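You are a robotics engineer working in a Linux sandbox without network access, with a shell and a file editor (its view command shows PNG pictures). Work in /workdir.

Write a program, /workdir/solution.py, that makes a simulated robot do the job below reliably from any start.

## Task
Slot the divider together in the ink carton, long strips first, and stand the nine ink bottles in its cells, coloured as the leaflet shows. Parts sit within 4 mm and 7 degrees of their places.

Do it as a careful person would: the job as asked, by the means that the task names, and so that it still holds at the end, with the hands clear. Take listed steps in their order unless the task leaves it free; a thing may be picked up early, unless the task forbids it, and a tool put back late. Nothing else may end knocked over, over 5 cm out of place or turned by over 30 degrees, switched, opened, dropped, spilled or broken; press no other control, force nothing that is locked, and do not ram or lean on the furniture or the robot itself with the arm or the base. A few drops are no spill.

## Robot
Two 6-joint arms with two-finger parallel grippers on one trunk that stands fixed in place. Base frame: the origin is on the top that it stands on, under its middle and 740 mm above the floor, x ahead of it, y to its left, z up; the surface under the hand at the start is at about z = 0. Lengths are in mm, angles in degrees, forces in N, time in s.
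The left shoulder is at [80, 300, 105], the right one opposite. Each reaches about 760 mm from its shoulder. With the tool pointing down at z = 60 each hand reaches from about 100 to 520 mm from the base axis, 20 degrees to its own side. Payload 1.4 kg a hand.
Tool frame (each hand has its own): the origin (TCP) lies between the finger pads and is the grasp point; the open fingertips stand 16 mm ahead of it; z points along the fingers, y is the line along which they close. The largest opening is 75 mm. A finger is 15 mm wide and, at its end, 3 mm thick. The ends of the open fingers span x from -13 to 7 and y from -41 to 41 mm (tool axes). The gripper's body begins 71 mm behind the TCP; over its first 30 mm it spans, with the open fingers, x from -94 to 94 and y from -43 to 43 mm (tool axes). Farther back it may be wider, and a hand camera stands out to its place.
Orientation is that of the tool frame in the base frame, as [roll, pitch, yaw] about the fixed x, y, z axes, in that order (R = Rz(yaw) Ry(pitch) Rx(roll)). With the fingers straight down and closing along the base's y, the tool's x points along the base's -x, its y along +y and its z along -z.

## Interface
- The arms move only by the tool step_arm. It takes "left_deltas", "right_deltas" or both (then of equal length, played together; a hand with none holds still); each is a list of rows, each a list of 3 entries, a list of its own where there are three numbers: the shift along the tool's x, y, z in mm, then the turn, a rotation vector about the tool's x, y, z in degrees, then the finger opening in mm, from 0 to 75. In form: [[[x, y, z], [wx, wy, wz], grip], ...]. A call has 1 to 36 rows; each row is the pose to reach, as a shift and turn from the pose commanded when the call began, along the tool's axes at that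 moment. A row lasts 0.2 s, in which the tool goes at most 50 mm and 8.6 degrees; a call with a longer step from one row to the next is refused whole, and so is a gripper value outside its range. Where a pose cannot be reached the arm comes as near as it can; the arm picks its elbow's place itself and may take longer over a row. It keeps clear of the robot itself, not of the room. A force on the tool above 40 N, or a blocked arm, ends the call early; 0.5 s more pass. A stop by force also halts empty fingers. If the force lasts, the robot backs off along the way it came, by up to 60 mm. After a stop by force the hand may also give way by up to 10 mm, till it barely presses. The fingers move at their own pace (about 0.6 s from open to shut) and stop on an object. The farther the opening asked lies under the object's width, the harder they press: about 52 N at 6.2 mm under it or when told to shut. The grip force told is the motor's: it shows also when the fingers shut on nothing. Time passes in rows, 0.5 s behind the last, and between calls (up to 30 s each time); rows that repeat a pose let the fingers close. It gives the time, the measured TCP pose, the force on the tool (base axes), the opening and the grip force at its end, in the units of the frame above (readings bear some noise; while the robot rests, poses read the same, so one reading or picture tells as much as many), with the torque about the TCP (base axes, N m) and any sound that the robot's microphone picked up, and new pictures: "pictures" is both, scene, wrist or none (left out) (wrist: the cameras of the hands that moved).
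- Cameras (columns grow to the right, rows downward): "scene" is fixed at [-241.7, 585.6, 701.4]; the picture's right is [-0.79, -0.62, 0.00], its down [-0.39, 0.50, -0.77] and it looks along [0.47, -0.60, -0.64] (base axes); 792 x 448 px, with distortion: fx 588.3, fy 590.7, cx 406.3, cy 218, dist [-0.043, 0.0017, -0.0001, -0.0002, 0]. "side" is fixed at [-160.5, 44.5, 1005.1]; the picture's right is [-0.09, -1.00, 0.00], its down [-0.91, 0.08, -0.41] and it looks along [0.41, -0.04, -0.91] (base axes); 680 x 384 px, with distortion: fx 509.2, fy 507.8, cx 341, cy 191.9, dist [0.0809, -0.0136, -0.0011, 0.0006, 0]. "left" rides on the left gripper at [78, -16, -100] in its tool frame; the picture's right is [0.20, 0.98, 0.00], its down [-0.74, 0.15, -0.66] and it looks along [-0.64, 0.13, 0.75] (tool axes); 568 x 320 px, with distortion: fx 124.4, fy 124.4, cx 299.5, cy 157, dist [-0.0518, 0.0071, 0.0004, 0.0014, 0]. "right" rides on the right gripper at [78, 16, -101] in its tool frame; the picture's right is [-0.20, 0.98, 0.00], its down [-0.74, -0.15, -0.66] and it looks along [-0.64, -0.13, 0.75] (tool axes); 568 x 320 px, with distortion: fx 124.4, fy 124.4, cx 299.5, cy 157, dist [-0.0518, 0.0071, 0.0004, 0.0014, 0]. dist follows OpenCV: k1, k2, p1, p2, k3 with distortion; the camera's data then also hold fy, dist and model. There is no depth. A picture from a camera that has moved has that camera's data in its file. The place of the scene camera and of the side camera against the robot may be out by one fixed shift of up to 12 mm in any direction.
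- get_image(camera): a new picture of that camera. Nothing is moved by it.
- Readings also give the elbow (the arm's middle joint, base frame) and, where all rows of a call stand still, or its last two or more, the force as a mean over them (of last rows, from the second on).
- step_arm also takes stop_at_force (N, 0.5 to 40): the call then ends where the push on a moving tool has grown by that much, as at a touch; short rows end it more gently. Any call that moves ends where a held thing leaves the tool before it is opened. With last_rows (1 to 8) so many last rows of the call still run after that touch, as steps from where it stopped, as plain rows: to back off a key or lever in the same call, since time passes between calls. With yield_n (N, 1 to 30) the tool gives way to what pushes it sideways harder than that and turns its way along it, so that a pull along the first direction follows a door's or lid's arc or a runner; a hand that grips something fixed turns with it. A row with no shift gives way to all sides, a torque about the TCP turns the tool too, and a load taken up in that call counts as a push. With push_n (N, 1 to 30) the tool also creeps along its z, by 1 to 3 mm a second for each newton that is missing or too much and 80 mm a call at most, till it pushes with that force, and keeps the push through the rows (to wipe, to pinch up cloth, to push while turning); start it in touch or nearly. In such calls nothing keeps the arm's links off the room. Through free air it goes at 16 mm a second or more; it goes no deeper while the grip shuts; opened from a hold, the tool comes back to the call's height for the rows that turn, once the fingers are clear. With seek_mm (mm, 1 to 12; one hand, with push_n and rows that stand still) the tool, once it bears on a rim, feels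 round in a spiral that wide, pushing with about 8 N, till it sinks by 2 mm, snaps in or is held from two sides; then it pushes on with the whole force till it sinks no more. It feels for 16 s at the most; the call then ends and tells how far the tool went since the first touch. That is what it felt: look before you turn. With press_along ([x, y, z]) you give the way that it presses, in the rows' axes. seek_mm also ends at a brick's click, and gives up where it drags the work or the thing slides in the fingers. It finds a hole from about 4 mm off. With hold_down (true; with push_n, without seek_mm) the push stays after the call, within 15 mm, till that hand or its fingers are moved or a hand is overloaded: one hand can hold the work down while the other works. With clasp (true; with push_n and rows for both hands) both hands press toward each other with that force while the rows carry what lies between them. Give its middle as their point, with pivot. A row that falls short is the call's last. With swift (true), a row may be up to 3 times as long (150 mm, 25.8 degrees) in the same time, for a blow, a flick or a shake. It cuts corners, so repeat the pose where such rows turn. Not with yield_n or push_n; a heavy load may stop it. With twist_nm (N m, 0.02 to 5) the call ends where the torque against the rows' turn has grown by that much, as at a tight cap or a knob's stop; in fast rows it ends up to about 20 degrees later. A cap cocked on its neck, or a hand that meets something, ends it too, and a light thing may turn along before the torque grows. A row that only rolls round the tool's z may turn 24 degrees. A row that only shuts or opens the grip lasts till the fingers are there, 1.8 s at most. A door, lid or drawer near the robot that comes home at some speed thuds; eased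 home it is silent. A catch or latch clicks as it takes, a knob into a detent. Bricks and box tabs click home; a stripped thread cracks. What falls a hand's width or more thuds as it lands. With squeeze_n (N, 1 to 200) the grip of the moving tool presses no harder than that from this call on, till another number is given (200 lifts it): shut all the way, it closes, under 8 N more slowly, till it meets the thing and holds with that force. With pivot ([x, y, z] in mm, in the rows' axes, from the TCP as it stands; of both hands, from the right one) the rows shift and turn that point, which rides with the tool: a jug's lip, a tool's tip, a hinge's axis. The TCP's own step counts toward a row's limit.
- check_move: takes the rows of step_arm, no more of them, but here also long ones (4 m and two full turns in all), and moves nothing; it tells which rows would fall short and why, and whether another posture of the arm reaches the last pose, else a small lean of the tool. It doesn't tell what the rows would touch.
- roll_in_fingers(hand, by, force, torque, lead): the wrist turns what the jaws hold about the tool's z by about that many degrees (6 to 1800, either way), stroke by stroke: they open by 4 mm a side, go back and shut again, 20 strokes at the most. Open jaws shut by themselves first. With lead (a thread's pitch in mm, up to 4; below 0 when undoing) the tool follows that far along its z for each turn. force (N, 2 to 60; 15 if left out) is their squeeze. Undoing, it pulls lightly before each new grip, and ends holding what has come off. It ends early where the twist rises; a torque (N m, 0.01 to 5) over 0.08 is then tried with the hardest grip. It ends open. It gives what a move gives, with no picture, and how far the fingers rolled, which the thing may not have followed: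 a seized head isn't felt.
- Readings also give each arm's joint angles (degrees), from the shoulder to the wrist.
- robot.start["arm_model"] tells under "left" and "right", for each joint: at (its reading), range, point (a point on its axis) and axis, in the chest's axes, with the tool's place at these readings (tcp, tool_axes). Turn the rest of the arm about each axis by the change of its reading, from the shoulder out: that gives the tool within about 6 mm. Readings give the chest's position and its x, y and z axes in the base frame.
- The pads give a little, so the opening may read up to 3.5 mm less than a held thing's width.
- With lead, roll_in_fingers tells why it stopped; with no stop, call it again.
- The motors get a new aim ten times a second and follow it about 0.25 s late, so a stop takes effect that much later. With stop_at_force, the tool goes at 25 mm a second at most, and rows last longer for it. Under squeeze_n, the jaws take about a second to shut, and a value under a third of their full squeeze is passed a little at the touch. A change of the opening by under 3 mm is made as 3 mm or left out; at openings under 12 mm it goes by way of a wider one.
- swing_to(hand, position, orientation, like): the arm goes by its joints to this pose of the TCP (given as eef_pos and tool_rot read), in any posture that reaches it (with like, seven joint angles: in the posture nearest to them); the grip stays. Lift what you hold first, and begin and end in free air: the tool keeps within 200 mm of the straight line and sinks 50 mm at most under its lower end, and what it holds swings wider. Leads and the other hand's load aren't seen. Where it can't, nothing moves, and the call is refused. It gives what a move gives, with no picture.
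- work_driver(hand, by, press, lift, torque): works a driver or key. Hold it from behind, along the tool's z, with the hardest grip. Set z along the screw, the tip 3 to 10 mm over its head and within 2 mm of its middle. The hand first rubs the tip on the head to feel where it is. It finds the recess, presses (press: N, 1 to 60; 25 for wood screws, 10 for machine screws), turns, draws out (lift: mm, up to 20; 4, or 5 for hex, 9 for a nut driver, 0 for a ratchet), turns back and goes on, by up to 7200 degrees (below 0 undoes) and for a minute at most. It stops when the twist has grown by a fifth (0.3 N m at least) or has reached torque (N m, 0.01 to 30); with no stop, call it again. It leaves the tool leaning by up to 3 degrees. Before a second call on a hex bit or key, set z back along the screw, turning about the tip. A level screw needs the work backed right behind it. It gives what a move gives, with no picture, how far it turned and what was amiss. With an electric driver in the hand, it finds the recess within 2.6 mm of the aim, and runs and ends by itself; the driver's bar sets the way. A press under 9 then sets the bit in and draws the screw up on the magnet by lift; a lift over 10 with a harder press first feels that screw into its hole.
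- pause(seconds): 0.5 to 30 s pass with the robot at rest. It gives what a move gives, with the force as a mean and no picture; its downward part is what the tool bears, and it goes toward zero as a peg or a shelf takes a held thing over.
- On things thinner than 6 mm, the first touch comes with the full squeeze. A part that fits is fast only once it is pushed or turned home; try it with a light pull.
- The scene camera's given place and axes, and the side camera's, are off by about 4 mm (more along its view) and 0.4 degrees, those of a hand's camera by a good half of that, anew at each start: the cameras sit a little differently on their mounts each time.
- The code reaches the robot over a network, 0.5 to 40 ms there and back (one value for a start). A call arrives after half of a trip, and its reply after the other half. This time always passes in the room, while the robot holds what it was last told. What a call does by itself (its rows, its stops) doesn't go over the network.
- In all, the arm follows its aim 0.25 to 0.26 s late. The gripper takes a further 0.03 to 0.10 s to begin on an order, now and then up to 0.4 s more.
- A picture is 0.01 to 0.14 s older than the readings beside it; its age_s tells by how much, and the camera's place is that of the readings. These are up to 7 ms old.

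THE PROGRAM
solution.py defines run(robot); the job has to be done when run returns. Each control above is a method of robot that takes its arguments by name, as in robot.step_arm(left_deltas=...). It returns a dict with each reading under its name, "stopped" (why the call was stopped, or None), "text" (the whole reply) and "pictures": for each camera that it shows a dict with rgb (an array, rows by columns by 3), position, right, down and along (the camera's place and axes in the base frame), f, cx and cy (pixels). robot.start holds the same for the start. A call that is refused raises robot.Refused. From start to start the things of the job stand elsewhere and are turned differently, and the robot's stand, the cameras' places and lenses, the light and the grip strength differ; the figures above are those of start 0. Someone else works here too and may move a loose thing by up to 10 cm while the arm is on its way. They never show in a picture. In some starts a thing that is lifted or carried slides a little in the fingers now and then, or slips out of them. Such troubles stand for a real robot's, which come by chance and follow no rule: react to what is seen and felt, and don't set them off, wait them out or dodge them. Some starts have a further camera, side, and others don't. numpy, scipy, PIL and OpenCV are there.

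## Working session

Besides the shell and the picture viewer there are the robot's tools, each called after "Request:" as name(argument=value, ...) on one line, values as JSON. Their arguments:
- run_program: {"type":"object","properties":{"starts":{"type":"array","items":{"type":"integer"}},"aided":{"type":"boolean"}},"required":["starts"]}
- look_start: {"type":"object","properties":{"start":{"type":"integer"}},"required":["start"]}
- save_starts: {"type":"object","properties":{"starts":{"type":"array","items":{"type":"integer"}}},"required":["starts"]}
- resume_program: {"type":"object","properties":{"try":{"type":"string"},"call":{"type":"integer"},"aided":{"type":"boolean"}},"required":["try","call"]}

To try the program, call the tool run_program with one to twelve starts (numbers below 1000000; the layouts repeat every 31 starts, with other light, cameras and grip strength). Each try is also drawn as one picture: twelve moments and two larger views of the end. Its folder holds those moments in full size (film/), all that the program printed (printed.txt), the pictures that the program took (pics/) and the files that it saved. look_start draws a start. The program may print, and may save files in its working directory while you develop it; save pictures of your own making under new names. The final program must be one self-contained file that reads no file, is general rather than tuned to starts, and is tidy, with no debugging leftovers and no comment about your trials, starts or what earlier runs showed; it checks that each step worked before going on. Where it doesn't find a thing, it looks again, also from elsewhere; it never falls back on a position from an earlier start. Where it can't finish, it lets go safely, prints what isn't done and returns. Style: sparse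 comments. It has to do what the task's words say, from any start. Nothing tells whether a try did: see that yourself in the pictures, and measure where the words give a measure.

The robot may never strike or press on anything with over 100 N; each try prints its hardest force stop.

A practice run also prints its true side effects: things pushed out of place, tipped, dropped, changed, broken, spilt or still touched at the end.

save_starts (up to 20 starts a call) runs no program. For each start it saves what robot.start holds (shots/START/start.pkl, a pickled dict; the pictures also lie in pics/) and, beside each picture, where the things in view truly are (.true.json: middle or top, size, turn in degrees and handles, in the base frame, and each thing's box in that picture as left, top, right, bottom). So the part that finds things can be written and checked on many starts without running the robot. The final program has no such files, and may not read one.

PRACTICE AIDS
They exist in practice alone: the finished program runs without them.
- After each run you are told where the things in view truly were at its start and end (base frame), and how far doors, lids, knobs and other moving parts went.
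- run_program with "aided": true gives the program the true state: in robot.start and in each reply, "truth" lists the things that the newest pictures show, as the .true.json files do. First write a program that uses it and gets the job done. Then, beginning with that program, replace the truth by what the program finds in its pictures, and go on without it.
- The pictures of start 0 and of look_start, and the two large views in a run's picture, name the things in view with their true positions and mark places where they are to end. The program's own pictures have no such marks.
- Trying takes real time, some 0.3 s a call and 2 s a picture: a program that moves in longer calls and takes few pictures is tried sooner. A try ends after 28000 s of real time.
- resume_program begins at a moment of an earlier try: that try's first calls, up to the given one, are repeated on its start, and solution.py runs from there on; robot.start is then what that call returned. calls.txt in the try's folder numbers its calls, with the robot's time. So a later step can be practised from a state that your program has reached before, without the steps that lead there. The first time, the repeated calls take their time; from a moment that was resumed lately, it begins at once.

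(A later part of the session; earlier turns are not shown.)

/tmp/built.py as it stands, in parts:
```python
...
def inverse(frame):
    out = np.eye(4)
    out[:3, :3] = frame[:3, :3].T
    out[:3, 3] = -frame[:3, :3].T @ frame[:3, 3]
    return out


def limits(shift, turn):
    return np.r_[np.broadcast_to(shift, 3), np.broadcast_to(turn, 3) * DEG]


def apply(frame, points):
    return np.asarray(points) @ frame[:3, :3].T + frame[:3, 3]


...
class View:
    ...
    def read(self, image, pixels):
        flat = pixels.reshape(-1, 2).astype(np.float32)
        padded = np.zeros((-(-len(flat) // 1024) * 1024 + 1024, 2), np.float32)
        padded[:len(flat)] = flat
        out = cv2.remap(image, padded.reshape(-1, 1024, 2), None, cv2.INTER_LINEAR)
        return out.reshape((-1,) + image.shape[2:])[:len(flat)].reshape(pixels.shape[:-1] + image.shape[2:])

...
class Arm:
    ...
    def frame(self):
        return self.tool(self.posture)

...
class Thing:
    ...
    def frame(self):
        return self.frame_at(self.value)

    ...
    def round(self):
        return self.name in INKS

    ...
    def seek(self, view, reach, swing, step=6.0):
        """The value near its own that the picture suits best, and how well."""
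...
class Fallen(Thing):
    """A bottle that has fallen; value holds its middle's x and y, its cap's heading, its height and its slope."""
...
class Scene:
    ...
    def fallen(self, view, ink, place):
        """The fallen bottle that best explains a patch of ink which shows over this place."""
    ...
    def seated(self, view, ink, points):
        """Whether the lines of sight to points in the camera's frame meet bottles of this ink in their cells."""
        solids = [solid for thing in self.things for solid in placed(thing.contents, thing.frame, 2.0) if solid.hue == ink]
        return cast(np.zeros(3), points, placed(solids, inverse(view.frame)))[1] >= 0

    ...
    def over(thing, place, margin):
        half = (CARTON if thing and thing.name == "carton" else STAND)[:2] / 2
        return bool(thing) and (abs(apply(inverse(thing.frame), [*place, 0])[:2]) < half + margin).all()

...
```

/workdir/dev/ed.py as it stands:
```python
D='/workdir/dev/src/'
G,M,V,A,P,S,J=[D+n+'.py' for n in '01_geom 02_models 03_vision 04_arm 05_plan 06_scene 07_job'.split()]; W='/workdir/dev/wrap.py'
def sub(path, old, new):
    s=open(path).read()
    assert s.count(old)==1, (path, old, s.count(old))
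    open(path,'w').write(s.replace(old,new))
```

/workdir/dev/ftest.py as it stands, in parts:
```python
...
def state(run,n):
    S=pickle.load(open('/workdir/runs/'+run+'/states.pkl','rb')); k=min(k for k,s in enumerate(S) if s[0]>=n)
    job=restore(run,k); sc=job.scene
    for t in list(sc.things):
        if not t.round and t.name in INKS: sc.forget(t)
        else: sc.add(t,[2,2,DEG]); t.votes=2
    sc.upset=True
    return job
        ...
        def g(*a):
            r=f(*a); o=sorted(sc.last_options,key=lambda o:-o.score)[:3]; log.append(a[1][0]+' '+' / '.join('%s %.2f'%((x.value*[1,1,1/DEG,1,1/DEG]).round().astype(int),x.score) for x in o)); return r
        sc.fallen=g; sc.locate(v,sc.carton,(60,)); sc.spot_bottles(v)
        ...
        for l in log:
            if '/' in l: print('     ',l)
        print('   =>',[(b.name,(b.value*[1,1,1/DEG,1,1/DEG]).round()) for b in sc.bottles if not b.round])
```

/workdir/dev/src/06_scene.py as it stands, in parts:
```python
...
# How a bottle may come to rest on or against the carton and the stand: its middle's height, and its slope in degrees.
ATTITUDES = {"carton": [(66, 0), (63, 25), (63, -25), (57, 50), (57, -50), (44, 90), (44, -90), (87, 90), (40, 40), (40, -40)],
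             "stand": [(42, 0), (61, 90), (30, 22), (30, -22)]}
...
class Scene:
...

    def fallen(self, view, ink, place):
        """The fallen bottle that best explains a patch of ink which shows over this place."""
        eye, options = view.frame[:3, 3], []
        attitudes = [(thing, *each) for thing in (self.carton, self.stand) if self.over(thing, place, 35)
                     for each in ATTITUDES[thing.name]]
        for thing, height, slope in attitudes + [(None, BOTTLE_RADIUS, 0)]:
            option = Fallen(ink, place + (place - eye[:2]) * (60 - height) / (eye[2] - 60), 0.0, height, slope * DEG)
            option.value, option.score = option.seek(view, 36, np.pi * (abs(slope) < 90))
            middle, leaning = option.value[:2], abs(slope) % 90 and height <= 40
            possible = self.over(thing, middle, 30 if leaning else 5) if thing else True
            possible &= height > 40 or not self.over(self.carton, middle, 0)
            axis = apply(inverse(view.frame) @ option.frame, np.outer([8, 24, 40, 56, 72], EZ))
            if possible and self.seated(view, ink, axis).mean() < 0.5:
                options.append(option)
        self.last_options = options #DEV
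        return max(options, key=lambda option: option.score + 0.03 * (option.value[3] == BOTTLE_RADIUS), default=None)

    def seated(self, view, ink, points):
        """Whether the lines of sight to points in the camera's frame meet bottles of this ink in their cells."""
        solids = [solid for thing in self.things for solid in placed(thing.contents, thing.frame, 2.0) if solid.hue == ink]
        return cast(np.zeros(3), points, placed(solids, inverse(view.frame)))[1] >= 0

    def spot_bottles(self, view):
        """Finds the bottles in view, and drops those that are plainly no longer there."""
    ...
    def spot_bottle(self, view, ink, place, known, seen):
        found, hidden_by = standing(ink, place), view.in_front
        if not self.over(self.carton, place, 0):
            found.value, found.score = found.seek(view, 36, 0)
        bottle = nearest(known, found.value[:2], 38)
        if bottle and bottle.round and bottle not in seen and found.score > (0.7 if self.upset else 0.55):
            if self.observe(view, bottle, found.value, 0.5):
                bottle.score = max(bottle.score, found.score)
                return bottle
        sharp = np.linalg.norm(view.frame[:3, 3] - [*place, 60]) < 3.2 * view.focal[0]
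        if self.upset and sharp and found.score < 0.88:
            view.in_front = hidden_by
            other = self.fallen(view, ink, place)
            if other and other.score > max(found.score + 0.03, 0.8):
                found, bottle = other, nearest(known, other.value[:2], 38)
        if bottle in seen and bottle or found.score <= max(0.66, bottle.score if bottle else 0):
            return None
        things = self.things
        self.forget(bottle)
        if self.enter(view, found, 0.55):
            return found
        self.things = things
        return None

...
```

```bash
cd /workdir/dev; python - <<'E'
from ed import *
s=open(S).read(); i=s.index('    def fallen(self'); j=s.index('    def seated(')
s=s[:i]+'''    def fallen(self, view, ink, place):
        """The fallen bottle that best explains a patch of ink which shows over this place, if any does."""
        def merit(option):
            spread = np.diag(limits(8, (10, 10, 0.01)) ** 2)
            found = fit(view, option.model, inverse(view.frame) @ option.frame, spread)
            return option.score + 0.25 * found.support + 0.03 * (option.value[3] == BOTTLE_RADIUS)

        eye, options = view.frame[:3, 3], []
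        attitudes = [(thing, *each) for thing in (self.carton, self.stand) if self.over(thing, place, 35)
                     for each in ATTITUDES[thing.name]]
        for thing, height, slope in attitudes + [(None, BOTTLE_RADIUS, 0)]:
            option = Fallen(ink, place + (place - eye[:2]) * (60 - height) / (eye[2] - 60), 0.0, height, slope * DEG)
            option.value, option.score = option.seek(view, 36, np.pi * (abs(slope) < 90))
            middle, leaning = option.value[:2], abs(slope) % 90 and height <= 40
            possible = self.over(thing, middle, 30 if leaning else 8) if thing else True
            possible &= height > 40 or not self.over(self.carton, middle, 0)
            axis = apply(inverse(view.frame) @ option.frame, np.outer([8, 24, 40, 56, 72], EZ))
            if possible and option.score > (0.74 if height > 40 else 0.8) and self.seated(view, ink, axis).mean() < 0.7:
                options.append(option)
        self.last_options = [(o, merit(o)) for o in options] #DEV
        return max(options, key=merit, default=None)

'''+s[j:]
open(S,'w').write(s)
sub(S,'if other and other.score > max(found.score + 0.03, 0.8):','if other and other.score > found.score + 0.03:')
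sub(S,'''ATTITUDES = {"carton": [(66, 0), (63, 25), (63, -25), (57, 50), (57, -50), (44, 90), (44, -90), (87, 90), (40, 40), (40, -40)],''','''ATTITUDES = {"carton": [(66, 0), (63, 27), (63, -27), (63, 55), (57, -50), (44, 90), (44, -90), (87, 90), (40, 40), (40, -40)],''')
sub('ftest.py',"o=sorted(sc.last_options,key=lambda o:-o.score)[:3]; log.append(a[1][0]+' '+' / '.join('%s %.2f'%((x.value*[1,1,1/DEG,1,1/DEG]).round().astype(int),x.score) for x in o))","o=sorted(sc.last_options,key=lambda o:-o[1])[:3]; log.append(a[1][0]+' '+' / '.join('%s %.2f %.2f'%((x.value*[1,1,1/DEG,1,1/DEG]).round().astype(int),x.score,m) for x,m in o))")
sub('ftest.py',"if '/' in l:","if '[' in l:")
sub('ftest.py',"k=min(k for k,s in enumerate(S) if s[0]>=n)","k=min([k for k,s in enumerate(S) if s[0]>=n]+[len(S)-1])")
E
(timeout 550 python ftest.py 021_start52:109,110,114 020_start37:79 020_start39:71,72 > /tmp/p1.txt 2>&1 & timeout 550 python ftest.py 019_start6:67,71 019_start14:92,98 019_start4:83 019_start2:62 > /tmp/p2.txt 2>&1; wait); cat /tmp/p1.txt /tmp/p2.txt | cut -c1-170
```

```text
021_start52 109 right 20s TRUE [('g', [415.0, -197.0, 70.0], 32)]
      g [ 423 -195   -2   63   55] 0.91 1.15 / [ 447 -187   26   57  -50] 0.89 1.07 / [ 421 -194    0   63   27] 0.85 1.07
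      g [ 403 -197 -181   57  -50] 0.78 0.93 / [ 413 -204    0   87   90] 0.79 0.92 / [ 421 -194    0   63   27] 0.77 0.86
   => [('green', array([ 422., -196.,   -3.,   66.,   57.]))]
021_start52 110 right 14s TRUE [('g', [415.0, -197.0, 70.0], 32)]
      g [ 428 -192    2   63   55] 0.89 1.10 / [ 421 -195   12   63   27] 0.78 0.99 / [ 442 -186    0   44  -90] 0.75 0.95
   => [('green', array([ 424., -194.,   -2.,   68.,   59.]))]
021_start52 114 right 10s TRUE [('g', [400.0, -193.0, 133.0], 2), ('g', [418.0, -197.0, 62.0], 25)]
   => []
020_start37 79 left 19s TRUE [('b', [288.0, 133.0, 63.0], 60)]
      b [287 135  -2  63  27] 0.93 1.18 / [290 135  12  63  55] 0.87 1.12 / [312 123 -50  57 -50] 0.91 1.00
      b [ 279  133 -160   57  -50] 0.84 0.99 / [281 138  -8  66   0] 0.81 0.91 / [287 134   0  63  27] 0.90 0.90
   => [('blue', array([289., 134.,   1.,  62.,  32.]))]
020_start39 71 right 20s TRUE [('b', [421.0, -210.0, 65.0], 56)]
      b [ 421 -208    0   63   27] 0.93 1.18 / [ 426 -208  -13   63   55] 0.87 1.12 / [ 446 -203   -2   40   40] 0.85 1.09
      b [ 419 -209    0   63   27] 0.84 1.09 / [ 407 -211    6   66    0] 0.74 0.86 / [ 394 -212  174   63  -27] 0.75 0.85
   => [('blue', array([ 422., -208.,   -1.,   63.,   33.]))]
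020_start39 72 scene 19s TRUE [('b', [421.0, -210.0, 65.0], 56)]
      b [ 421 -210   -4   63   27] 0.88 1.12 / [ 426 -212   22   63   55] 0.84 1.08 / [ 413 -207  -18   66    0] 0.77 1.02
      b [ 422 -210   -2   63   27] 0.87 1.11 / [ 424 -210   12   63   55] 0.79 0.98 / [ 398 -203  178   63  -27] 0.77 0.95
   => [('blue', array([ 424., -212.,   -2.,   59.,   33.]))]
019_start6 67 scene 11s TRUE [('g', [283.0, 189.0, 64.0], 59)]
      g [284 191  -4  63  27] 0.86 1.10 / [269 186 174  63 -27] 0.77 0.92 / [281 188  17  66   0] 0.80 0.92
   => [('green', array([286., 184.,  -3.,  70.,  33.]))]
019_start6 71 left 22s TRUE [('g', [283.0, 189.0, 64.0], 59)]
      g [285 189   0  63  27] 0.88 1.12 / [292 188   4  63  55] 0.84 1.07 / [337 188  -4  63 -27] 0.83 0.91
      g [284 189   0  63  27] 0.86 1.09 / [287 188  17  63  55] 0.77 0.77
   => [('green', array([287., 189.,  -1.,  61.,  30.]))]
019_start14 92 scene 11s TRUE [('g', [333.0, -129.0, 90.0], 0)]
      g [ 340 -138    0   87   90] 0.77 0.98 / [ 348 -150    0   44  -90] 0.76 0.93
   => [('green', array([ 340., -137.,   -0.,   89.,   91.]))]
019_start14 98 right 10s TRUE [('g', [333.0, -129.0, 90.0], 0)]
      g [ 331 -140    0   87   90] 0.75 0.97
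   => [('green', array([ 342., -135.,    0.,   88.,   92.]))]
019_start4 83 scene 15s TRUE [('g', [407.0, -250.0, 60.0], 57)]
      g [ 394 -261 -100   63   55] 0.80 1.05 / [ 393 -252  -86   63   27] 0.80 1.05 / [ 401 -275  -54   57  -50] 0.82 0.90
   => [('green', array([ 398., -266.,  -88.,   52.,   32.]))]
019_start2 62 scene 12s TRUE [('b', [380.0, -249.0, 62.0], 97)]
      b [ 379 -249   26   66    0] 0.89 1.12 / [ 385 -248   46   63   27] 0.82 1.03 / [ 378 -254 -120   63  -27] 0.84 0.99
   => [('blue', array([ 385., -258.,   20.,   55.,   -4.]))]
```

```bash
cd /workdir/dev; wc -l src/*; cat src/01_geom.py src/02_models.py
```

```text
  128 src/01_geom.py
  130 src/02_models.py
  356 src/03_vision.py
  186 src/04_arm.py
  109 src/05_plan.py
  348 src/06_scene.py
  590 src/07_job.py
 1847 total
"""Builds the divider in the ink carton and stands the nine bottles in it as the leaflet shows.

The fixed cameras give rough places. Every grasp and every insertion is then steered by fitting
models of the parts to the hand camera's picture. Units are mm and radians.
"""
import contextlib
import functools
import itertools
from collections import Counter, namedtuple

import cv2
import numpy as np
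from scipy.ndimage import distance_transform_edt, gaussian_filter1d, maximum_filter
from scipy.spatial import ConvexHull
from scipy.spatial.transform import Rotation

DEG = np.pi / 180
EX, EY, EZ = np.eye(3)

CARTON = np.array([163.0, 145.0, 50.0])
CARD = 4.0
CELL_PITCH = np.array([53.0, 47.0])
STRIP_LENGTH = {"long": 153.0, "short": 135.0}
STRIP_HEIGHT, FLUTE_PITCH = 42.0, 7.7
STAND = np.array([100.0, 170.0, 22.0])
STAND_SLOTS = [("long", -66.0), ("long", -22.0), ("short", 22.0), ("short", 66.0)]
SLOT_FLOOR = 12.0
BOTTLE_RADIUS, BOTTLE_HEIGHT, CAP_RADIUS = 20.0, 79.0, 14.0
LABEL = (17.5, 40.5)
SHEET = np.array([420.0, 297.0])
SHEET_LEAN = 27 * DEG
INKS = ("red", "green", "blue", "yellow")


class Failed(Exception):
    """A step did not work."""


# ---------------------------------------------------------------- geometry

def rotation(vector):
    return cv2.Rodrigues(np.asarray(vector, float))[0]


def rotvec(matrix):
    return Rotation.from_matrix(matrix).as_rotvec()


def pose(shift=(0, 0, 0), turn=(0, 0, 0)):
    out = np.eye(4)
    out[:3, :3], out[:3, 3] = rotation(turn), shift
    return out


def on_table(x, y, yaw=0.0):
    return pose((x, y, 0), (0, 0, yaw))


def nudged(frame, twist):
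    return frame @ pose(twist[:3], twist[3:])


def between(frame, other):
    """The shift and turn, in the first frame's axes, that lead to the other frame."""
    step = inverse(frame) @ other
    return np.r_[step[:3, 3], rotvec(step[:3, :3])]


def inverse(frame):
    out = np.eye(4)
    out[:3, :3] = frame[:3, :3].T
    out[:3, 3] = -frame[:3, :3].T @ frame[:3, 3]
    return out


def limits(shift, turn):
    return np.r_[np.broadcast_to(shift, 3), np.broadcast_to(turn, 3) * DEG]


def apply(frame, points):
    return np.asarray(points) @ frame[:3, :3].T + frame[:3, 3]


def unit(vectors):
    return vectors / np.maximum(np.linalg.norm(vectors, axis=-1, keepdims=True), 1e-9)


def wrapped(angle, period=2 * np.pi):
    return (angle + period / 2) % period - period / 2


def grid(*axes):
    return np.stack(np.meshgrid(*axes, indexing="ij"), -1).reshape(-1, len(axes))


# A convex solid is a set of planes (n, d) with n.p + d <= 0 inside.
Solid = namedtuple("Solid", "planes hue")


def hull(points, hue="pale"):
    planes = ConvexHull(np.asarray(points, float)).equations
    return Solid(planes[np.unique(planes.round(5), axis=0, return_index=True)[1]], hue)


def box(low, high, hue="card"):
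    normals = np.vstack([np.eye(3), -np.eye(3)])
    return Solid(np.c_[normals, np.r_[-np.asarray(high, float), low]], hue)


def placed(solids, frame, grow=0.0):
    back = inverse(frame)
    return [Solid(s.planes @ back - [0, 0, 0, grow], s.hue) for s in solids]


def cast(eye, rays, solids):
    """First hit of each ray: its length in rays, the solid (-1 for none) and that solid's face."""
    shape, rays = rays.shape[:-1], rays.reshape(-1, 3)
    length, which, face = np.full(len(rays), np.inf), np.full(len(rays), -1), np.full(len(rays), -1)
    for i, solid in enumerate(solids):
        slope = rays @ solid.planes[:, :3].T
        slope[slope == 0] = 1e-12
        cross = -(solid.planes[:, :3] @ eye + solid.planes[:, 3]) / slope
        entries = np.where(slope < 0, cross, -np.inf)
        enter = entries.max(1)
        hit = (enter < np.where(slope > 0, cross, np.inf).min(1)) & (enter > 0) & (enter < length)
        length[hit], which[hit], face[hit] = enter[hit], i, entries.argmax(1)[hit]
    return length.reshape(shape), which.reshape(shape), face.reshape(shape)


# ---------------------------------------------------------------- models of the things

OUTLINE, BRINK, FLUTES, STRIPE = range(4)
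FINGER_LINES = [((7.7, 1.2, 13), (7.7, 5.8, -12)), ((7.7, 7.6, -18), (7.7, 18.9, -45)), ((-60, 3.3, -40), (-8, 0, 13))]
Edges = namedtuple("Edges", "points tangents spans kinds owners")


class Model:
    """Solids, and the lines on them that show in a picture."""

    def __init__(self):
        self.solids, self.lines = [], []

    def add_box(self, low, high, hue="card", axes=(), frame=np.eye(4), trim=3.0):
        low, high = np.array(low, float), np.array(high, float)
        self.solids += placed([box(low, high, hue)], frame)
        for axis in axes:
            for corner in itertools.product(*[(low[k],) if k == axis else (low[k], high[k]) for k in range(3)]):
                end = np.array(corner)
                end[axis] = high[axis]
                self.add_line(apply(frame, corner), apply(frame, end), OUTLINE, trim)

    def add_line(self, start, end, kind, trim):
        length = np.linalg.norm(end - start)
        trim = min(trim, length / 2)
        count = int((length - 2 * trim) / 4.5) + 1
        for along in np.linspace(trim, length - trim, count):
            tangent = (end - start) / length
            self.lines.append((start + along * tangent, tangent, trim, kind, len(self.solids) - 1))

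    def add_strip(self, size, frame):
        half = np.array([STRIP_LENGTH[size], CARD, STRIP_HEIGHT]) / 2
        if size == "long":
            self.add_box(-half, half, "card", (0, 2), frame, trim=6.0)
        else:
            self.add_box(-half, half - 0.2 * EZ, "pale", (0, 2), frame, trim=6.0)
            self.add_box(half * [-1, -1, 1] - 0.2 * EZ, half, "card", (), frame)
        self.add_line(apply(frame, half * [-1, 0, 1]), apply(frame, half * [1, 0, 1]), FLUTES, 10.0)

    def edges(self, eye):
        return Edges(*map(np.array, zip(*self.lines)))


def carton_model(strips=()):
    """The carton with the given (size, frame) strips in it; x is its long way."""
    model = Model()
    x, y, z = CARTON * [0.5, 0.5, 1]
    for turn, (reach, width) in enumerate([(x, y), (y, x)] * 2):
        side = pose(turn=turn * 90 * DEG * EZ)
        model.add_box((reach - CARD, -width, 0), (reach, width, z), axes=(1,), frame=side, trim=5.0)
        model.add_line(*apply(side, [(reach - CARD - 0.3, s * (width - CARD), z) for s in (-1, 1)]), BRINK, 5.0)
    model.add_box((1 - x, 1 - y, 0), (x - 1, y - 1, CARD))
    for line in CELL_PITCH[1] * np.array([-0.5, 0.5]):
        model.add_line(np.array([8 - x, line, CARD + 0.9]), np.array([x - 8, line, CARD + 0.9]), STRIPE, 5.0)
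    model.solids += [solid for size, frame in strips for solid in placed(strip_model(size).solids, frame)]
    return model


def slot_frame(slot):
    return pose((0, STAND_SLOTS[slot][1], SLOT_FLOOR + STRIP_HEIGHT / 2))


def stand_model(slots):
    model = Model()
    model.add_box(STAND * [-0.5, -0.5, 0], STAND * [0.5, 0.5, 1], axes=(0, 1))
    for slot in slots:
        model.add_strip(STAND_SLOTS[slot][0], slot_frame(slot))
    return model


def strip_model(size):
    model = Model()
    model.add_strip(size, np.eye(4))
    return model


def ring(radius, z, count=16):
    angles = np.arange(count) * 2 * np.pi / count
    return np.c_[radius * np.cos(angles), radius * np.sin(angles), np.full(count, z)]


class BottleModel:
    """An ink bottle; its origin is the middle of its foot."""

    SHOULDER = [(20.0, 44.0), (19.3, 49.5), (17.3, 55.0), (14.0, 60.0)]
    # Rims as (radius, height, solid, half the arc in degrees), sides as (radius, height, slope, solid).
    RIMS = [(19.7, 0.5, 0, 75), (19.85, LABEL[0], 1, 66), (19.85, LABEL[1], 1, 75), (13.2, BOTTLE_HEIGHT, 3, 180)]
    SIDES = ([(20.0, z, 0.0, 0) for z in (3, 7, 11, 15)] + [(13.5, z, 0.0, 3) for z in (65, 69, 73, 77)]
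             + [(19.9, 42.5, 0.0, 2), (19.7, 46.5, 0.12, 2), (19.2, 49.5, 0.24, 2), (18.4, 52, 0.36, 2)])

    def __init__(self, ink):
        r = BOTTLE_RADIUS
        self.solids = [hull(np.vstack([ring(*step) for step in steps]), hue) for steps, hue in [
            ([(r, 0), (r, LABEL[0])], ink),
            ([(r, LABEL[0]), (r, LABEL[1])], "pale"),
            ([(r, LABEL[1])] + self.SHOULDER, ink),
            ([(CAP_RADIUS, 60), (CAP_RADIUS, BOTTLE_HEIGHT)], ink)]]

    def edges(self, eye):
        lines = []
        facing = np.arctan2(eye[1], eye[0])
        for radius, z, owner, reach in self.RIMS:
            for a in facing + np.linspace(-reach, reach, 15) * DEG + np.pi * (eye[2] < z < 1):
                out = np.array([np.cos(a), np.sin(a), 0])
                lines.append((radius * out + z * EZ, np.cross(EZ, out), 1.5, OUTLINE, owner))
        for radius, z, slope, owner in self.SIDES:
            cosine = (radius - slope * (eye[2] - z)) / max(np.hypot(eye[0], eye[1]), 1.0)
            if abs(cosine) < 0.9:
                for a in facing + np.array([-1, 1]) * np.arccos(cosine):
                    out = np.array([np.cos(a), np.sin(a), 0])
                    lines.append((radius * out + z * EZ, unit(EZ - slope * out), 1.5, OUTLINE, owner))
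        return Edges(*map(np.array, zip(*lines)))


def hand_solids(opening):
    """Fingers and gripper body in the tool frame."""
    finger = np.array([(x, y, z) for x, z, thick in [(7, 16, 3), (-5, 16, 3), (7, -55, 24), (7, -70, 24),
                                                      (-90, -55, 24), (-90, -70, 24)] for y in (0, thick)], float)
    fingers = [hull((finger + [0, opening / 2, 0]) * [1, side, 1]) for side in (-1, 1)]
    return fingers + [box((-95, -43, -90), (8, 43, -64), "pale")]


def finger_model(opening):
    """The fingers' outlines as the hand's own camera sees them, in the tool frame."""
    model = Model()
    for side in (-1, 1):
        for line in FINGER_LINES:
            model.add_line(*((np.array(line) + [0, opening / 2, 0]) * [1, side, 1])[::-side], BRINK, 2.0)
    return model
```

```bash
cd /workdir/dev; cat src/03_vision.py
```

```text
# ---------------------------------------------------------------- vision

# Hues as log(R/G) and log(B/G).
HUES = {"table": (-0.38, -0.10), "card": (0.14, -0.26), "pale": (-0.03, 0.0), "line": (-0.5, 0.6),
        "red": (1.2, 0.0), "green": (-0.95, -0.47), "blue": (-0.62, 0.68), "yellow": (0.14, -1.4)}
LUMA = np.array([0.299, 0.587, 0.114])
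CHROMA = np.array([[1.0, -0.2], [-1.0, -0.2], [0.0, 0.4]])
Fit = namedtuple("Fit", "frame information support count")


class View:
    """One picture with its lens, its given place and how well each pixel matches each hue."""

    def __init__(self, picture):
        self.rgb = np.asarray(picture["rgb"], np.float32)
        self.focal = np.array([picture["f"], picture.get("fy", picture["f"])])
        self.centre = np.array([picture["cx"], picture["cy"]]) - 0.5
        self.dist = np.asarray(picture.get("dist", np.zeros(5)), float)
        self.frame = np.eye(4)
        axes = np.array([picture["right"], picture["down"], picture["along"]]).T
        self.frame[:3, :3], self.frame[:3, 3] = Rotation.from_matrix(axes).as_matrix(), picture["position"]
        self.in_front = []
        self._maps = {}
        logs = np.log(cv2.GaussianBlur(self.rgb, (0, 0), 0.8) + 4)
        chroma = logs[..., [0, 2]] - logs[..., [1]]
        table = np.linalg.norm(chroma - HUES["table"], axis=-1) < 0.17
        self.cast, self.level = np.zeros(2), np.median(logs)
        if table.mean() > 0.03:
            self.cast, self.level = np.median(chroma[table], 0) - HUES["table"], np.median(logs[table])
        self.chroma, self.light = (chroma - self.cast).astype(np.float32), logs.mean(-1)

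    def match(self, hue):
        if hue not in self._maps:
            self._maps[hue] = np.clip(self._match(hue), 0, 1).astype(np.float32)
        return self._maps[hue]

    def _match(self, hue):
        a, b = self.chroma[..., 0], self.chroma[..., 1]
        if hue.startswith("not "):
            return 1 - self.match(hue[4:])
        if hue == "line":
            return (b - a + 0.3) / 0.4
        if hue == "paper":
            return self.match("pale") * np.clip((self.light - self.level) / 0.35, 0, 1)
        if hue == "print":
            return 1 - self.match("paper") - self.match("table")
        if hue == "ink":
            return np.max([self.match(ink) for ink in INKS], 0)
        aim = np.array(HUES[hue])
        if hue in INKS:
            base = np.array(HUES["table" if hue == "green" else "card" if hue == "yellow" else "pale"])
            way = aim - base
            along = ((a - base[0]) * way[0] + (b - base[1]) * way[1]) / (way @ way)
            across = abs((a - base[0]) * way[1] - (b - base[1]) * way[0]) / (way @ way)
            return np.clip((along - 0.25) / 0.3, 0, 1) * np.clip(2 - across / np.maximum(0.28 * along, 0.01), 0, 1)
        if hue == "card":
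            a, b = a - np.clip(a - aim[0], 0, 0.15), b - np.clip(b - aim[1], -0.25, 0)
        return 1.7 - np.hypot(a - aim[0], b - aim[1]) / 0.13

    def project(self, points):
        """Pixels of points given in the camera's frame; far off for those that it cannot see."""
        depth = points[..., 2]
        x, y = points[..., 0] / np.maximum(depth, 1e-3), points[..., 1] / np.maximum(depth, 1e-3)
        k1, k2, p1, p2, k3 = self.dist
        limit = 1.5 * np.sum((np.array(self.rgb.shape[1::-1]) * 0.6 / self.focal) ** 2)
        r = np.minimum(x * x + y * y, limit)
        gain = 1 + r * (k1 + r * (k2 + r * k3))
        pixels = np.stack([x * gain + 2 * p1 * x * y + p2 * (r + 2 * x * x),
                           y * gain + p1 * (r + 2 * y * y) + 2 * p2 * x * y], -1) * self.focal + self.centre
        return np.where((r < limit)[..., None], pixels, -1e4)

    def inside(self, pixels, margin=0):
        height, width = self.rgb.shape[:2]
        return ((pixels >= margin) & (pixels <= np.array([width, height]) - 1 - margin)).all(-1)

    def read(self, image, pixels):
        flat = pixels.reshape(-1, 2).astype(np.float32)
        padded = np.zeros((-(-len(flat) // 1024) * 1024 + 1024, 2), np.float32)
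        padded[:len(flat)] = flat
        out = cv2.remap(image, padded.reshape(-1, 1024, 2), None, cv2.INTER_LINEAR)
        return out.reshape((-1,) + image.shape[2:])[:len(flat)].reshape(pixels.shape[:-1] + image.shape[2:])

    def visible(self, points):
        """Whether points in the camera's frame are in the picture and clear of known things in front."""
        return self.inside(self.project(points), 1) & (cast(np.zeros(3), points, self.in_front)[0] > 1)


def swatches(model, eye, fineness=18):
    """Points on and just round a model as the eye sees it, grouped by the hue that they should show."""
    anchors = model.edges(eye).points
    middle = (anchors.min(0) + anchors.max(0)) / 2
    radius = np.linalg.norm(anchors - middle, axis=1).max() * 1.15 + 10
    forward = unit(middle - eye)
    across = unit(np.cross(forward, [0.6, 0.8, 0.0] if abs(forward[2]) > 0.9 else EZ))
    steps = grid(*[np.linspace(-radius, radius, 2 * fineness)] * 2)
    rays = middle - eye + steps[:, :1] * across + steps[:, 1:] * np.cross(forward, across)
    length, which, _ = cast(eye, rays, model.solids)
    halo = cast(eye, rays, placed(model.solids, np.eye(4), 10.0))[0]
    rim = (which < 0) & np.isfinite(halo)
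    groups = {"not " + model.solids[0].hue: eye + rays[rim] * halo[rim, None]}
    hues = np.array([s.hue for s in model.solids] + [""])[which]
    for hue in sorted(set(hues) - {""}):
        groups[hue] = eye + rays[hues == hue] * length[hues == hue, None]
    stripes = anchors[model.edges(eye).kinds == STRIPE]
    stripes = stripes[cast(eye, stripes - eye, model.solids)[0] > 0.995]
    if len(stripes) > 20:
        groups["line"] = stripes[::2]
    return groups


def scores(view, groups, frame, shifts):
    """Mean match of the groups for each shift along the table; hidden points count as unsure."""
    to_camera = inverse(view.frame)
    moves = (np.c_[shifts, np.zeros(len(shifts))] @ to_camera[:3, :3].T).astype(np.float32)
    total, weight = np.zeros(len(shifts)), 0.0
    for hue, points in groups.items():
        points = apply(to_camera @ frame, points).astype(np.float32)
        share = 0.4 if hue in ("line", "pale") else 1.0
        clear = cast(np.zeros(3), points, view.in_front)[0] > 1
        pixels = view.project(points[clear] + moves[:, None])
        inside = view.inside(pixels)
        unsure = 0.3 * (len(points) - inside.sum(1)) + 1e-3
        total += share * ((view.read(view.match(hue), pixels) * inside).sum(1) + 0.4 * unsure) / (inside.sum(1) + unsure)
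        weight += share
    return total / weight


def search(view, sample, guess, reach, swing, step):
    """The best x, y and yaw for a thing on the table near a guess; sample(eye) gives its swatches."""
    (x, y, yaw), best, turn = guess, 0.0, 10 * DEG
    for _ in range(3):
        count = np.ceil(np.broadcast_to(reach, 2) / step)
        shifts = grid(*[np.arange(-n, n + 1) * step for n in count])
        options = []
        for angle in yaw + np.arange(-round(swing / turn), round(swing / turn) + 1) * turn:
            trial = on_table(x, y, angle)
            score = scores(view, sample(apply(inverse(trial), view.frame[:3, 3])), trial, shifts)
            options.append((score.max(), angle, *(shifts[score.argmax()] + [x, y])))
        best, yaw, x, y = max(options)
        reach, step, swing, turn = step * 1.2, step / 2.5, min(swing, turn * 0.8), turn / 2.5
    return np.array([x, y, yaw]), best


def blobs(view, hue, z, size, least, most):
    """Places over the table, at height z, where a hue fills a patch of the given size."""
    xs, ys = np.arange(-120, 740, 5.0), np.arange(-860, 620, 5.0)
    points = np.c_[grid(xs, ys), np.full(len(xs) * len(ys), z)]
    plan = view.read(view.match(hue), view.project(apply(inverse(view.frame), points))).reshape(len(xs), len(ys))
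    plan = cv2.GaussianBlur(plan, (0, 0), size / 15)
    peaks = np.flatnonzero((plan == maximum_filter(plan, int(size / 5) + 3)) & (plan > least))
    return points[peaks[np.argsort(-plan.flat[peaks])[:most]], :2]


Marks = namedtuple("Marks", "points pixels normals strides kinds hues scales")


def sort_edges(view, model, frame):
    """The model's edge points that show, each with its kind and its normal in the picture.

    An outline parts its owner's hue from another one, and its normal points away from the owner.
    """
    eye = inverse(frame)[:3, 3]
    points, tangents, spans, kinds, owners = model.edges(eye)
    seen = apply(frame, points)
    pixels = view.project(seen)
    sideways = unit(np.cross(points - eye, tangents))
    along = view.project(apply(frame, points + tangents)) - pixels
    normals = unit(along)[:, ::-1] * [-1, 1]
    scale = np.sum((view.project(apply(frame, points + sideways)) - pixels) * normals, -1)
    scale = np.where(abs(scale) < 1e-3, 1e-3, scale)
    probes = points[:, None] + (sideways / scale[:, None])[:, None] * np.array([-2.2, -0.5, 0.5, 2.2])[:, None]
    which = cast(eye, probes - eye, model.solids)[1]
    names = np.array([s.hue for s in model.solids] + [""])
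    hues, own = names[owners], names[which] == names[owners][:, None]
    outline = (own[:, 1] != own[:, 2]) & (own[:, 0] == own[:, 1]) & (own[:, 2] == own[:, 3])
    keep = np.choose(kinds, [outline, own.all(1), np.linalg.norm(along, axis=1) > 0.45,
                             (which == owners[:, None]).all(1)])
    keep &= (cast(eye, points - eye, model.solids)[0] > 0.992) & view.visible(seen) & view.inside(pixels, 3)
    normals = np.where(((kinds == BRINK) | own[:, 2])[:, None], -normals, normals)
    strides = unit(along) * np.clip(np.linalg.norm(along, axis=1) * spans, 1.0, 11.0)[:, None]
    return Marks(*[a[keep] for a in (points, pixels, normals, strides, kinds, hues, abs(scale))])


def find_edges(view, marks, reach):
    """How far along its normal each edge truly lies, in pixels, and the weight of that finding."""
    steps = np.arange(-reach - 5, reach + 5.01, 0.5)
    ramp = np.linspace(-1, 1, 15)
    trend = np.linalg.qr(np.vander(ramp, 3))[0]
    places = (marks.pixels[:, None, None] + steps[:, None, None] * marks.normals[:, None, None]
              + ramp[:, None] * marks.strides[:, None, None])
    patch = view.read(view.rgb, places) / np.exp(view.level)
    response, gate = np.zeros((len(places), len(steps))), np.ones((len(places), len(steps)))

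    def smoothed(values, sigma, shift=0.0):
        kernel = np.exp(-0.5 * ((steps[:, None] + shift - steps) / sigma) ** 2)
        return np.einsum("ts,ns...->nt...", kernel / kernel.sum(1, keepdims=True), values)

    # The cameras blur colour more than brightness, so each edge is placed by one of the two alone.
    light, tint = patch @ LUMA, patch.mean(2) @ CHROMA
    darkening = -np.gradient(smoothed(light.mean(2), 0.5), 0.5, axis=1)
    way = unit(smoothed(tint, 1.0, 3.0) - smoothed(tint, 1.0, -3.0))
    change = np.sum(np.gradient(smoothed(tint, 1.0), 0.5, axis=1) * way, -1)
    for hue in set(marks.hues):
        rows = np.flatnonzero((marks.hues == hue) & (marks.kinds <= BRINK))
        if not len(rows):
            continue
        match = view.read(view.match(hue), places[rows]).mean(2) if hue else np.ones((len(rows), len(steps)))
        inner, outer = smoothed(match, 0.7, -2.5), smoothed(match, 0.7, 2.5)
        outline = marks.kinds[rows, None] == OUTLINE
        response[rows] = np.where(outline & (hue != "pale"), change[rows] / 0.04, darkening[rows] / 0.09)
        gate[rows] = np.clip(np.where(outline, inner - outer, smoothed(match, 0.7, 1.0)) * 2.5, 0, 1)
    rows = marks.kinds == STRIPE
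    blue = patch[rows].mean(2) @ [-1, 0, 1]
    response[rows] = (smoothed(blue, 0.7) - np.maximum(smoothed(blue, 0.7, -3), smoothed(blue, 0.7, 3)) * (reach > 3)
                      - smoothed(blue, 3.0) * (reach <= 3)) / 0.2
    for row in np.flatnonzero(marks.kinds == FLUTES):
        shades = np.log(light[row] + 0.25)
        ripple = (shades - shades @ trend @ trend.T).var(1)
        energy = np.sqrt(smoothed(ripple[None], max(marks.scales[row] * 1.2, 0.8))[0])
        response[row] = (energy - np.percentile(energy, 25)) / 0.07
    window = np.exp(-0.5 * (steps / (1.5 * reach)) ** 2) * (abs(steps) <= reach)
    peak, rows = (response * gate * window).argmax(1).clip(3, len(steps) - 4), np.arange(len(places))
    strength = (response * gate)[rows, peak]
    peak += np.stack([response[rows, peak + k] for k in range(-2, 3)]).argmax(0) - 2
    left, top, right = (response[rows, peak + k] for k in (-1, 0, 1))
    offsets = steps[peak] + 0.25 * np.clip((left - right) / np.minimum(left + right - 2 * top, -1e-6), -2, 2)
    found = (strength > 0.22) & (top >= np.maximum(left, right)) & (abs(offsets) < reach)
    return offsets, np.clip(strength, 0, 1) ** 2 * found * np.array([1.0, 1.0, 0.5, 2.0])[marks.kinds]


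def fit(view, model, guess, spread, start=None, reaches=(7, 5, 3, 2, 1.5, 1.5)):
    """Refines a thing's frame, as the camera has it, by the edges in the picture.

    spread is the covariance of the guess, in the thing's axes.
    """
    prior, frame = np.linalg.inv(spread), guess if start is None else start
    information, support, count = np.zeros((6, 6)), 0.0, 0
    probe = np.diag([0.1] * 3 + [0.001] * 3)
    for reach in reaches:
        marks = sort_edges(view, model, frame)
        if len(marks.points) < 8:
            return Fit(frame, np.zeros((6, 6)), 0.0, 0)
        offsets, weights = find_edges(view, marks, reach)
        slopes = np.stack([np.sum((view.project(apply(nudged(frame, d), marks.points)) - marks.pixels)
                                  * marks.normals, -1) / d.sum() for d in probe], -1)
        step, away = np.zeros(6), between(guess, frame)
        for tolerance in np.array([3, 2, 1.5, 1, 1, 1]) * max(reach / 4, 0.5):
            trust = weights / (1 + ((offsets - slopes @ step) / tolerance) ** 2) ** 2 / max(reach / 3, 0.5) ** 2
            information = slopes.T @ (slopes * trust[:, None])
            step = np.linalg.solve(information + prior, slopes.T @ (trust * offsets) - prior @ away)
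        frame = nudged(frame, step)
        good, sure = (weights > 0) & (abs(offsets - slopes @ step) < 0.8), marks.kinds != BRINK
        support, count = good[sure if sure.any() else ~sure].mean(), int(good.sum())
    return Fit(frame, information, support, count)


def shades(view, points):
    """Brightness along rows of points in the camera's frame, less its slow changes."""
    light = np.log(view.read(view.rgb @ LUMA.astype(np.float32), view.project(points.astype(np.float32))) + 4)
    return light - gaussian_filter1d(light, 4.0)


def top_edge(length, across):
    along = np.arange(1.0, length - 1, 0.8) - length / 2
    return grid(across, along, [STRIP_HEIGHT / 2])[:, [1, 0, 2]].reshape(len(across), -1, 3)


def zigzag(view, length, frame):
    """How clearly a strip's fluted top edge shows within a few mm of the frame."""
    points = top_edge(length, np.arange(-4.5, 4.6, 0.5))
    seen = apply(frame, points)
    pixels = view.project(seen[9])
    clear = view.visible(seen[9]) & (np.linalg.norm(np.gradient(pixels, axis=0), axis=1) > 0.36)
    if clear.sum() < 30:
        return 0.0
    light = shades(view, seen)
    ripple = (light[4:] - light[:-4]) * clear
    wave = ripple * np.exp(2j * np.pi * points[0, :, 0] / FLUTE_PITCH)
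    tuned = 2 * abs(gaussian_filter1d(wave, 10.0)) ** 2 / gaussian_filter1d(clear + 1e-6, 10.0)
    return (tuned[:, clear].sum(1) / (gaussian_filter1d(ripple ** 2, 10.0)[:, clear] + 0.002).sum(1)).max()


class Flutes:
    """The pattern on a held strip's top edge; it tells how the strip has slid between the fingers."""

    def __init__(self, view, kind, frame):
        points = top_edge(kind.span, [-1.3, 0, 1.3])
        self.points = points[:, view.visible(apply(frame, points[1]))]
        self.pattern = shades(view, apply(frame, self.points))

    def find(self, view, frame, pinch):
        """The strip's frame near a guess, turning about the pinch point, and how well the pattern matches there."""
        clear = view.visible(apply(frame, self.points[1]))
        pattern, best = unit((self.pattern * clear).ravel()), np.zeros(3)
        # A short stretch of the pattern matches in many places, so it takes more to be believed.
        doubt = max(0.02, 1.2 / max(clear.sum(), 1))
        for step, counts in [(1.0, (7, 8, 16)), (0.25, (4, 4, 4))]:
            moves = best + grid(*[np.arange(-n, n + 1) for n in counts]) * step * [1.0, 1.5, 1.5]
            frames = np.tile(np.eye(4), (len(moves), 1, 1))
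            frames[:, :3, :3] = Rotation.from_rotvec(moves[:, 2:] * DEG * EY).as_matrix()
            frames[:, :3, 3] = pinch + moves[:, :1] * EX + moves[:, 1:2] * EZ - frames[:, :3, :3] @ pinch
            frames = frame @ frames
            seen = np.einsum("nij,rkj->nrki", frames[:, :3, :3], self.points) + frames[:, None, None, :3, 3]
            match = unit((shades(view, seen) * clear).reshape(len(moves), -1)) @ pattern
            k = (match - doubt * np.sqrt(np.linalg.norm(moves, axis=1))).argmax()
            best = moves[k]
        return frames[k], match[k]


class Outline:
    """A held bottle's outline; it tells how the bottle has slid between the fingers."""

    def __init__(self, view, kind, frame):
        self.model = kind.model
        found = fit(view, self.model, frame, np.diag(limits((2, 1, 2), (0.7, 0.7, 0.01)) ** 2), reaches=(3, 2, 1.5, 1.5))
        # The outline tells the distance poorly, so that is partly kept as it was before the grasp.
        before, after = (apply(each, BOTTLE_HEIGHT / 2 * EZ) for each in (frame, found.frame))
        self.offset = pose(0.6 * unit(before) * (unit(before) @ (before - after)) * (found.support > 0.55))

    def find(self, view, frame, pinch):
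        pivot = np.r_[np.cross(pinch, EY), EY] * 3 * DEG
        spread = np.diag(limits((0.5, 0.4, 2.5), (0.3, 0.1, 0.01)) ** 2) + np.outer(pivot, pivot)
        found = fit(view, self.model, inverse(self.offset) @ frame, spread)
        return self.offset @ found.frame, found.support * (found.count >= 12)


def on_sheet(right, up):
    """Points of the leaflet; its origin is the middle of its lower edge, and x points behind it."""
    right, up = grid(np.atleast_1d(right), np.atleast_1d(up)).T
    return np.c_[up * np.sin(SHEET_LEAN), -right, up * np.cos(SHEET_LEAN)]


def leaflet_swatches(eye):
    rows = np.arange(20, 250, 32)
    return {"paper": np.vstack([on_sheet(np.arange(-200, 201, 25), [5, 13]), on_sheet([-204, 205], rows),
                                on_sheet([-100, 0, 101], rows[:6])]),
            "print": np.vstack([on_sheet([-160, -145, -55, -40, 45, 60], [55, 75, 170, 190]),
                                on_sheet([140, 155], [165, 185])]),
            "ink": CHART,
            "table": on_sheet(np.arange(-200, 201, 25), 0) - 8 * EX}


def read_chart(view, frame):
    """The inks of the leaflet's view from above, row by row from the top left, and how clear they are."""
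    shifts = on_sheet(*[np.arange(-16, 17, 2)] * 2)
    points = CHART[:, None] + on_sheet([-4, 0, 4], [-4, 0, 4])
    pixels = view.project(apply(inverse(view.frame) @ frame, shifts[:, None, None] + points))
    matches = np.stack([view.read(view.match(ink), pixels).mean(-1) for ink in INKS], -1)
    ranked = np.sort(matches, -1)
    margins = ranked[..., -1] - ranked[..., -2]
    best = (margins.mean(1) + margins.min(1)).argmax()
    return tuple(INKS[k] for k in matches[best].argmax(1)), margins[best].min()


CHART = np.vstack([on_sheet(150 + 29.5 * np.array([-1, 0, 1]), 70 + 26.5 * row) for row in (1, 0, -1)])
```

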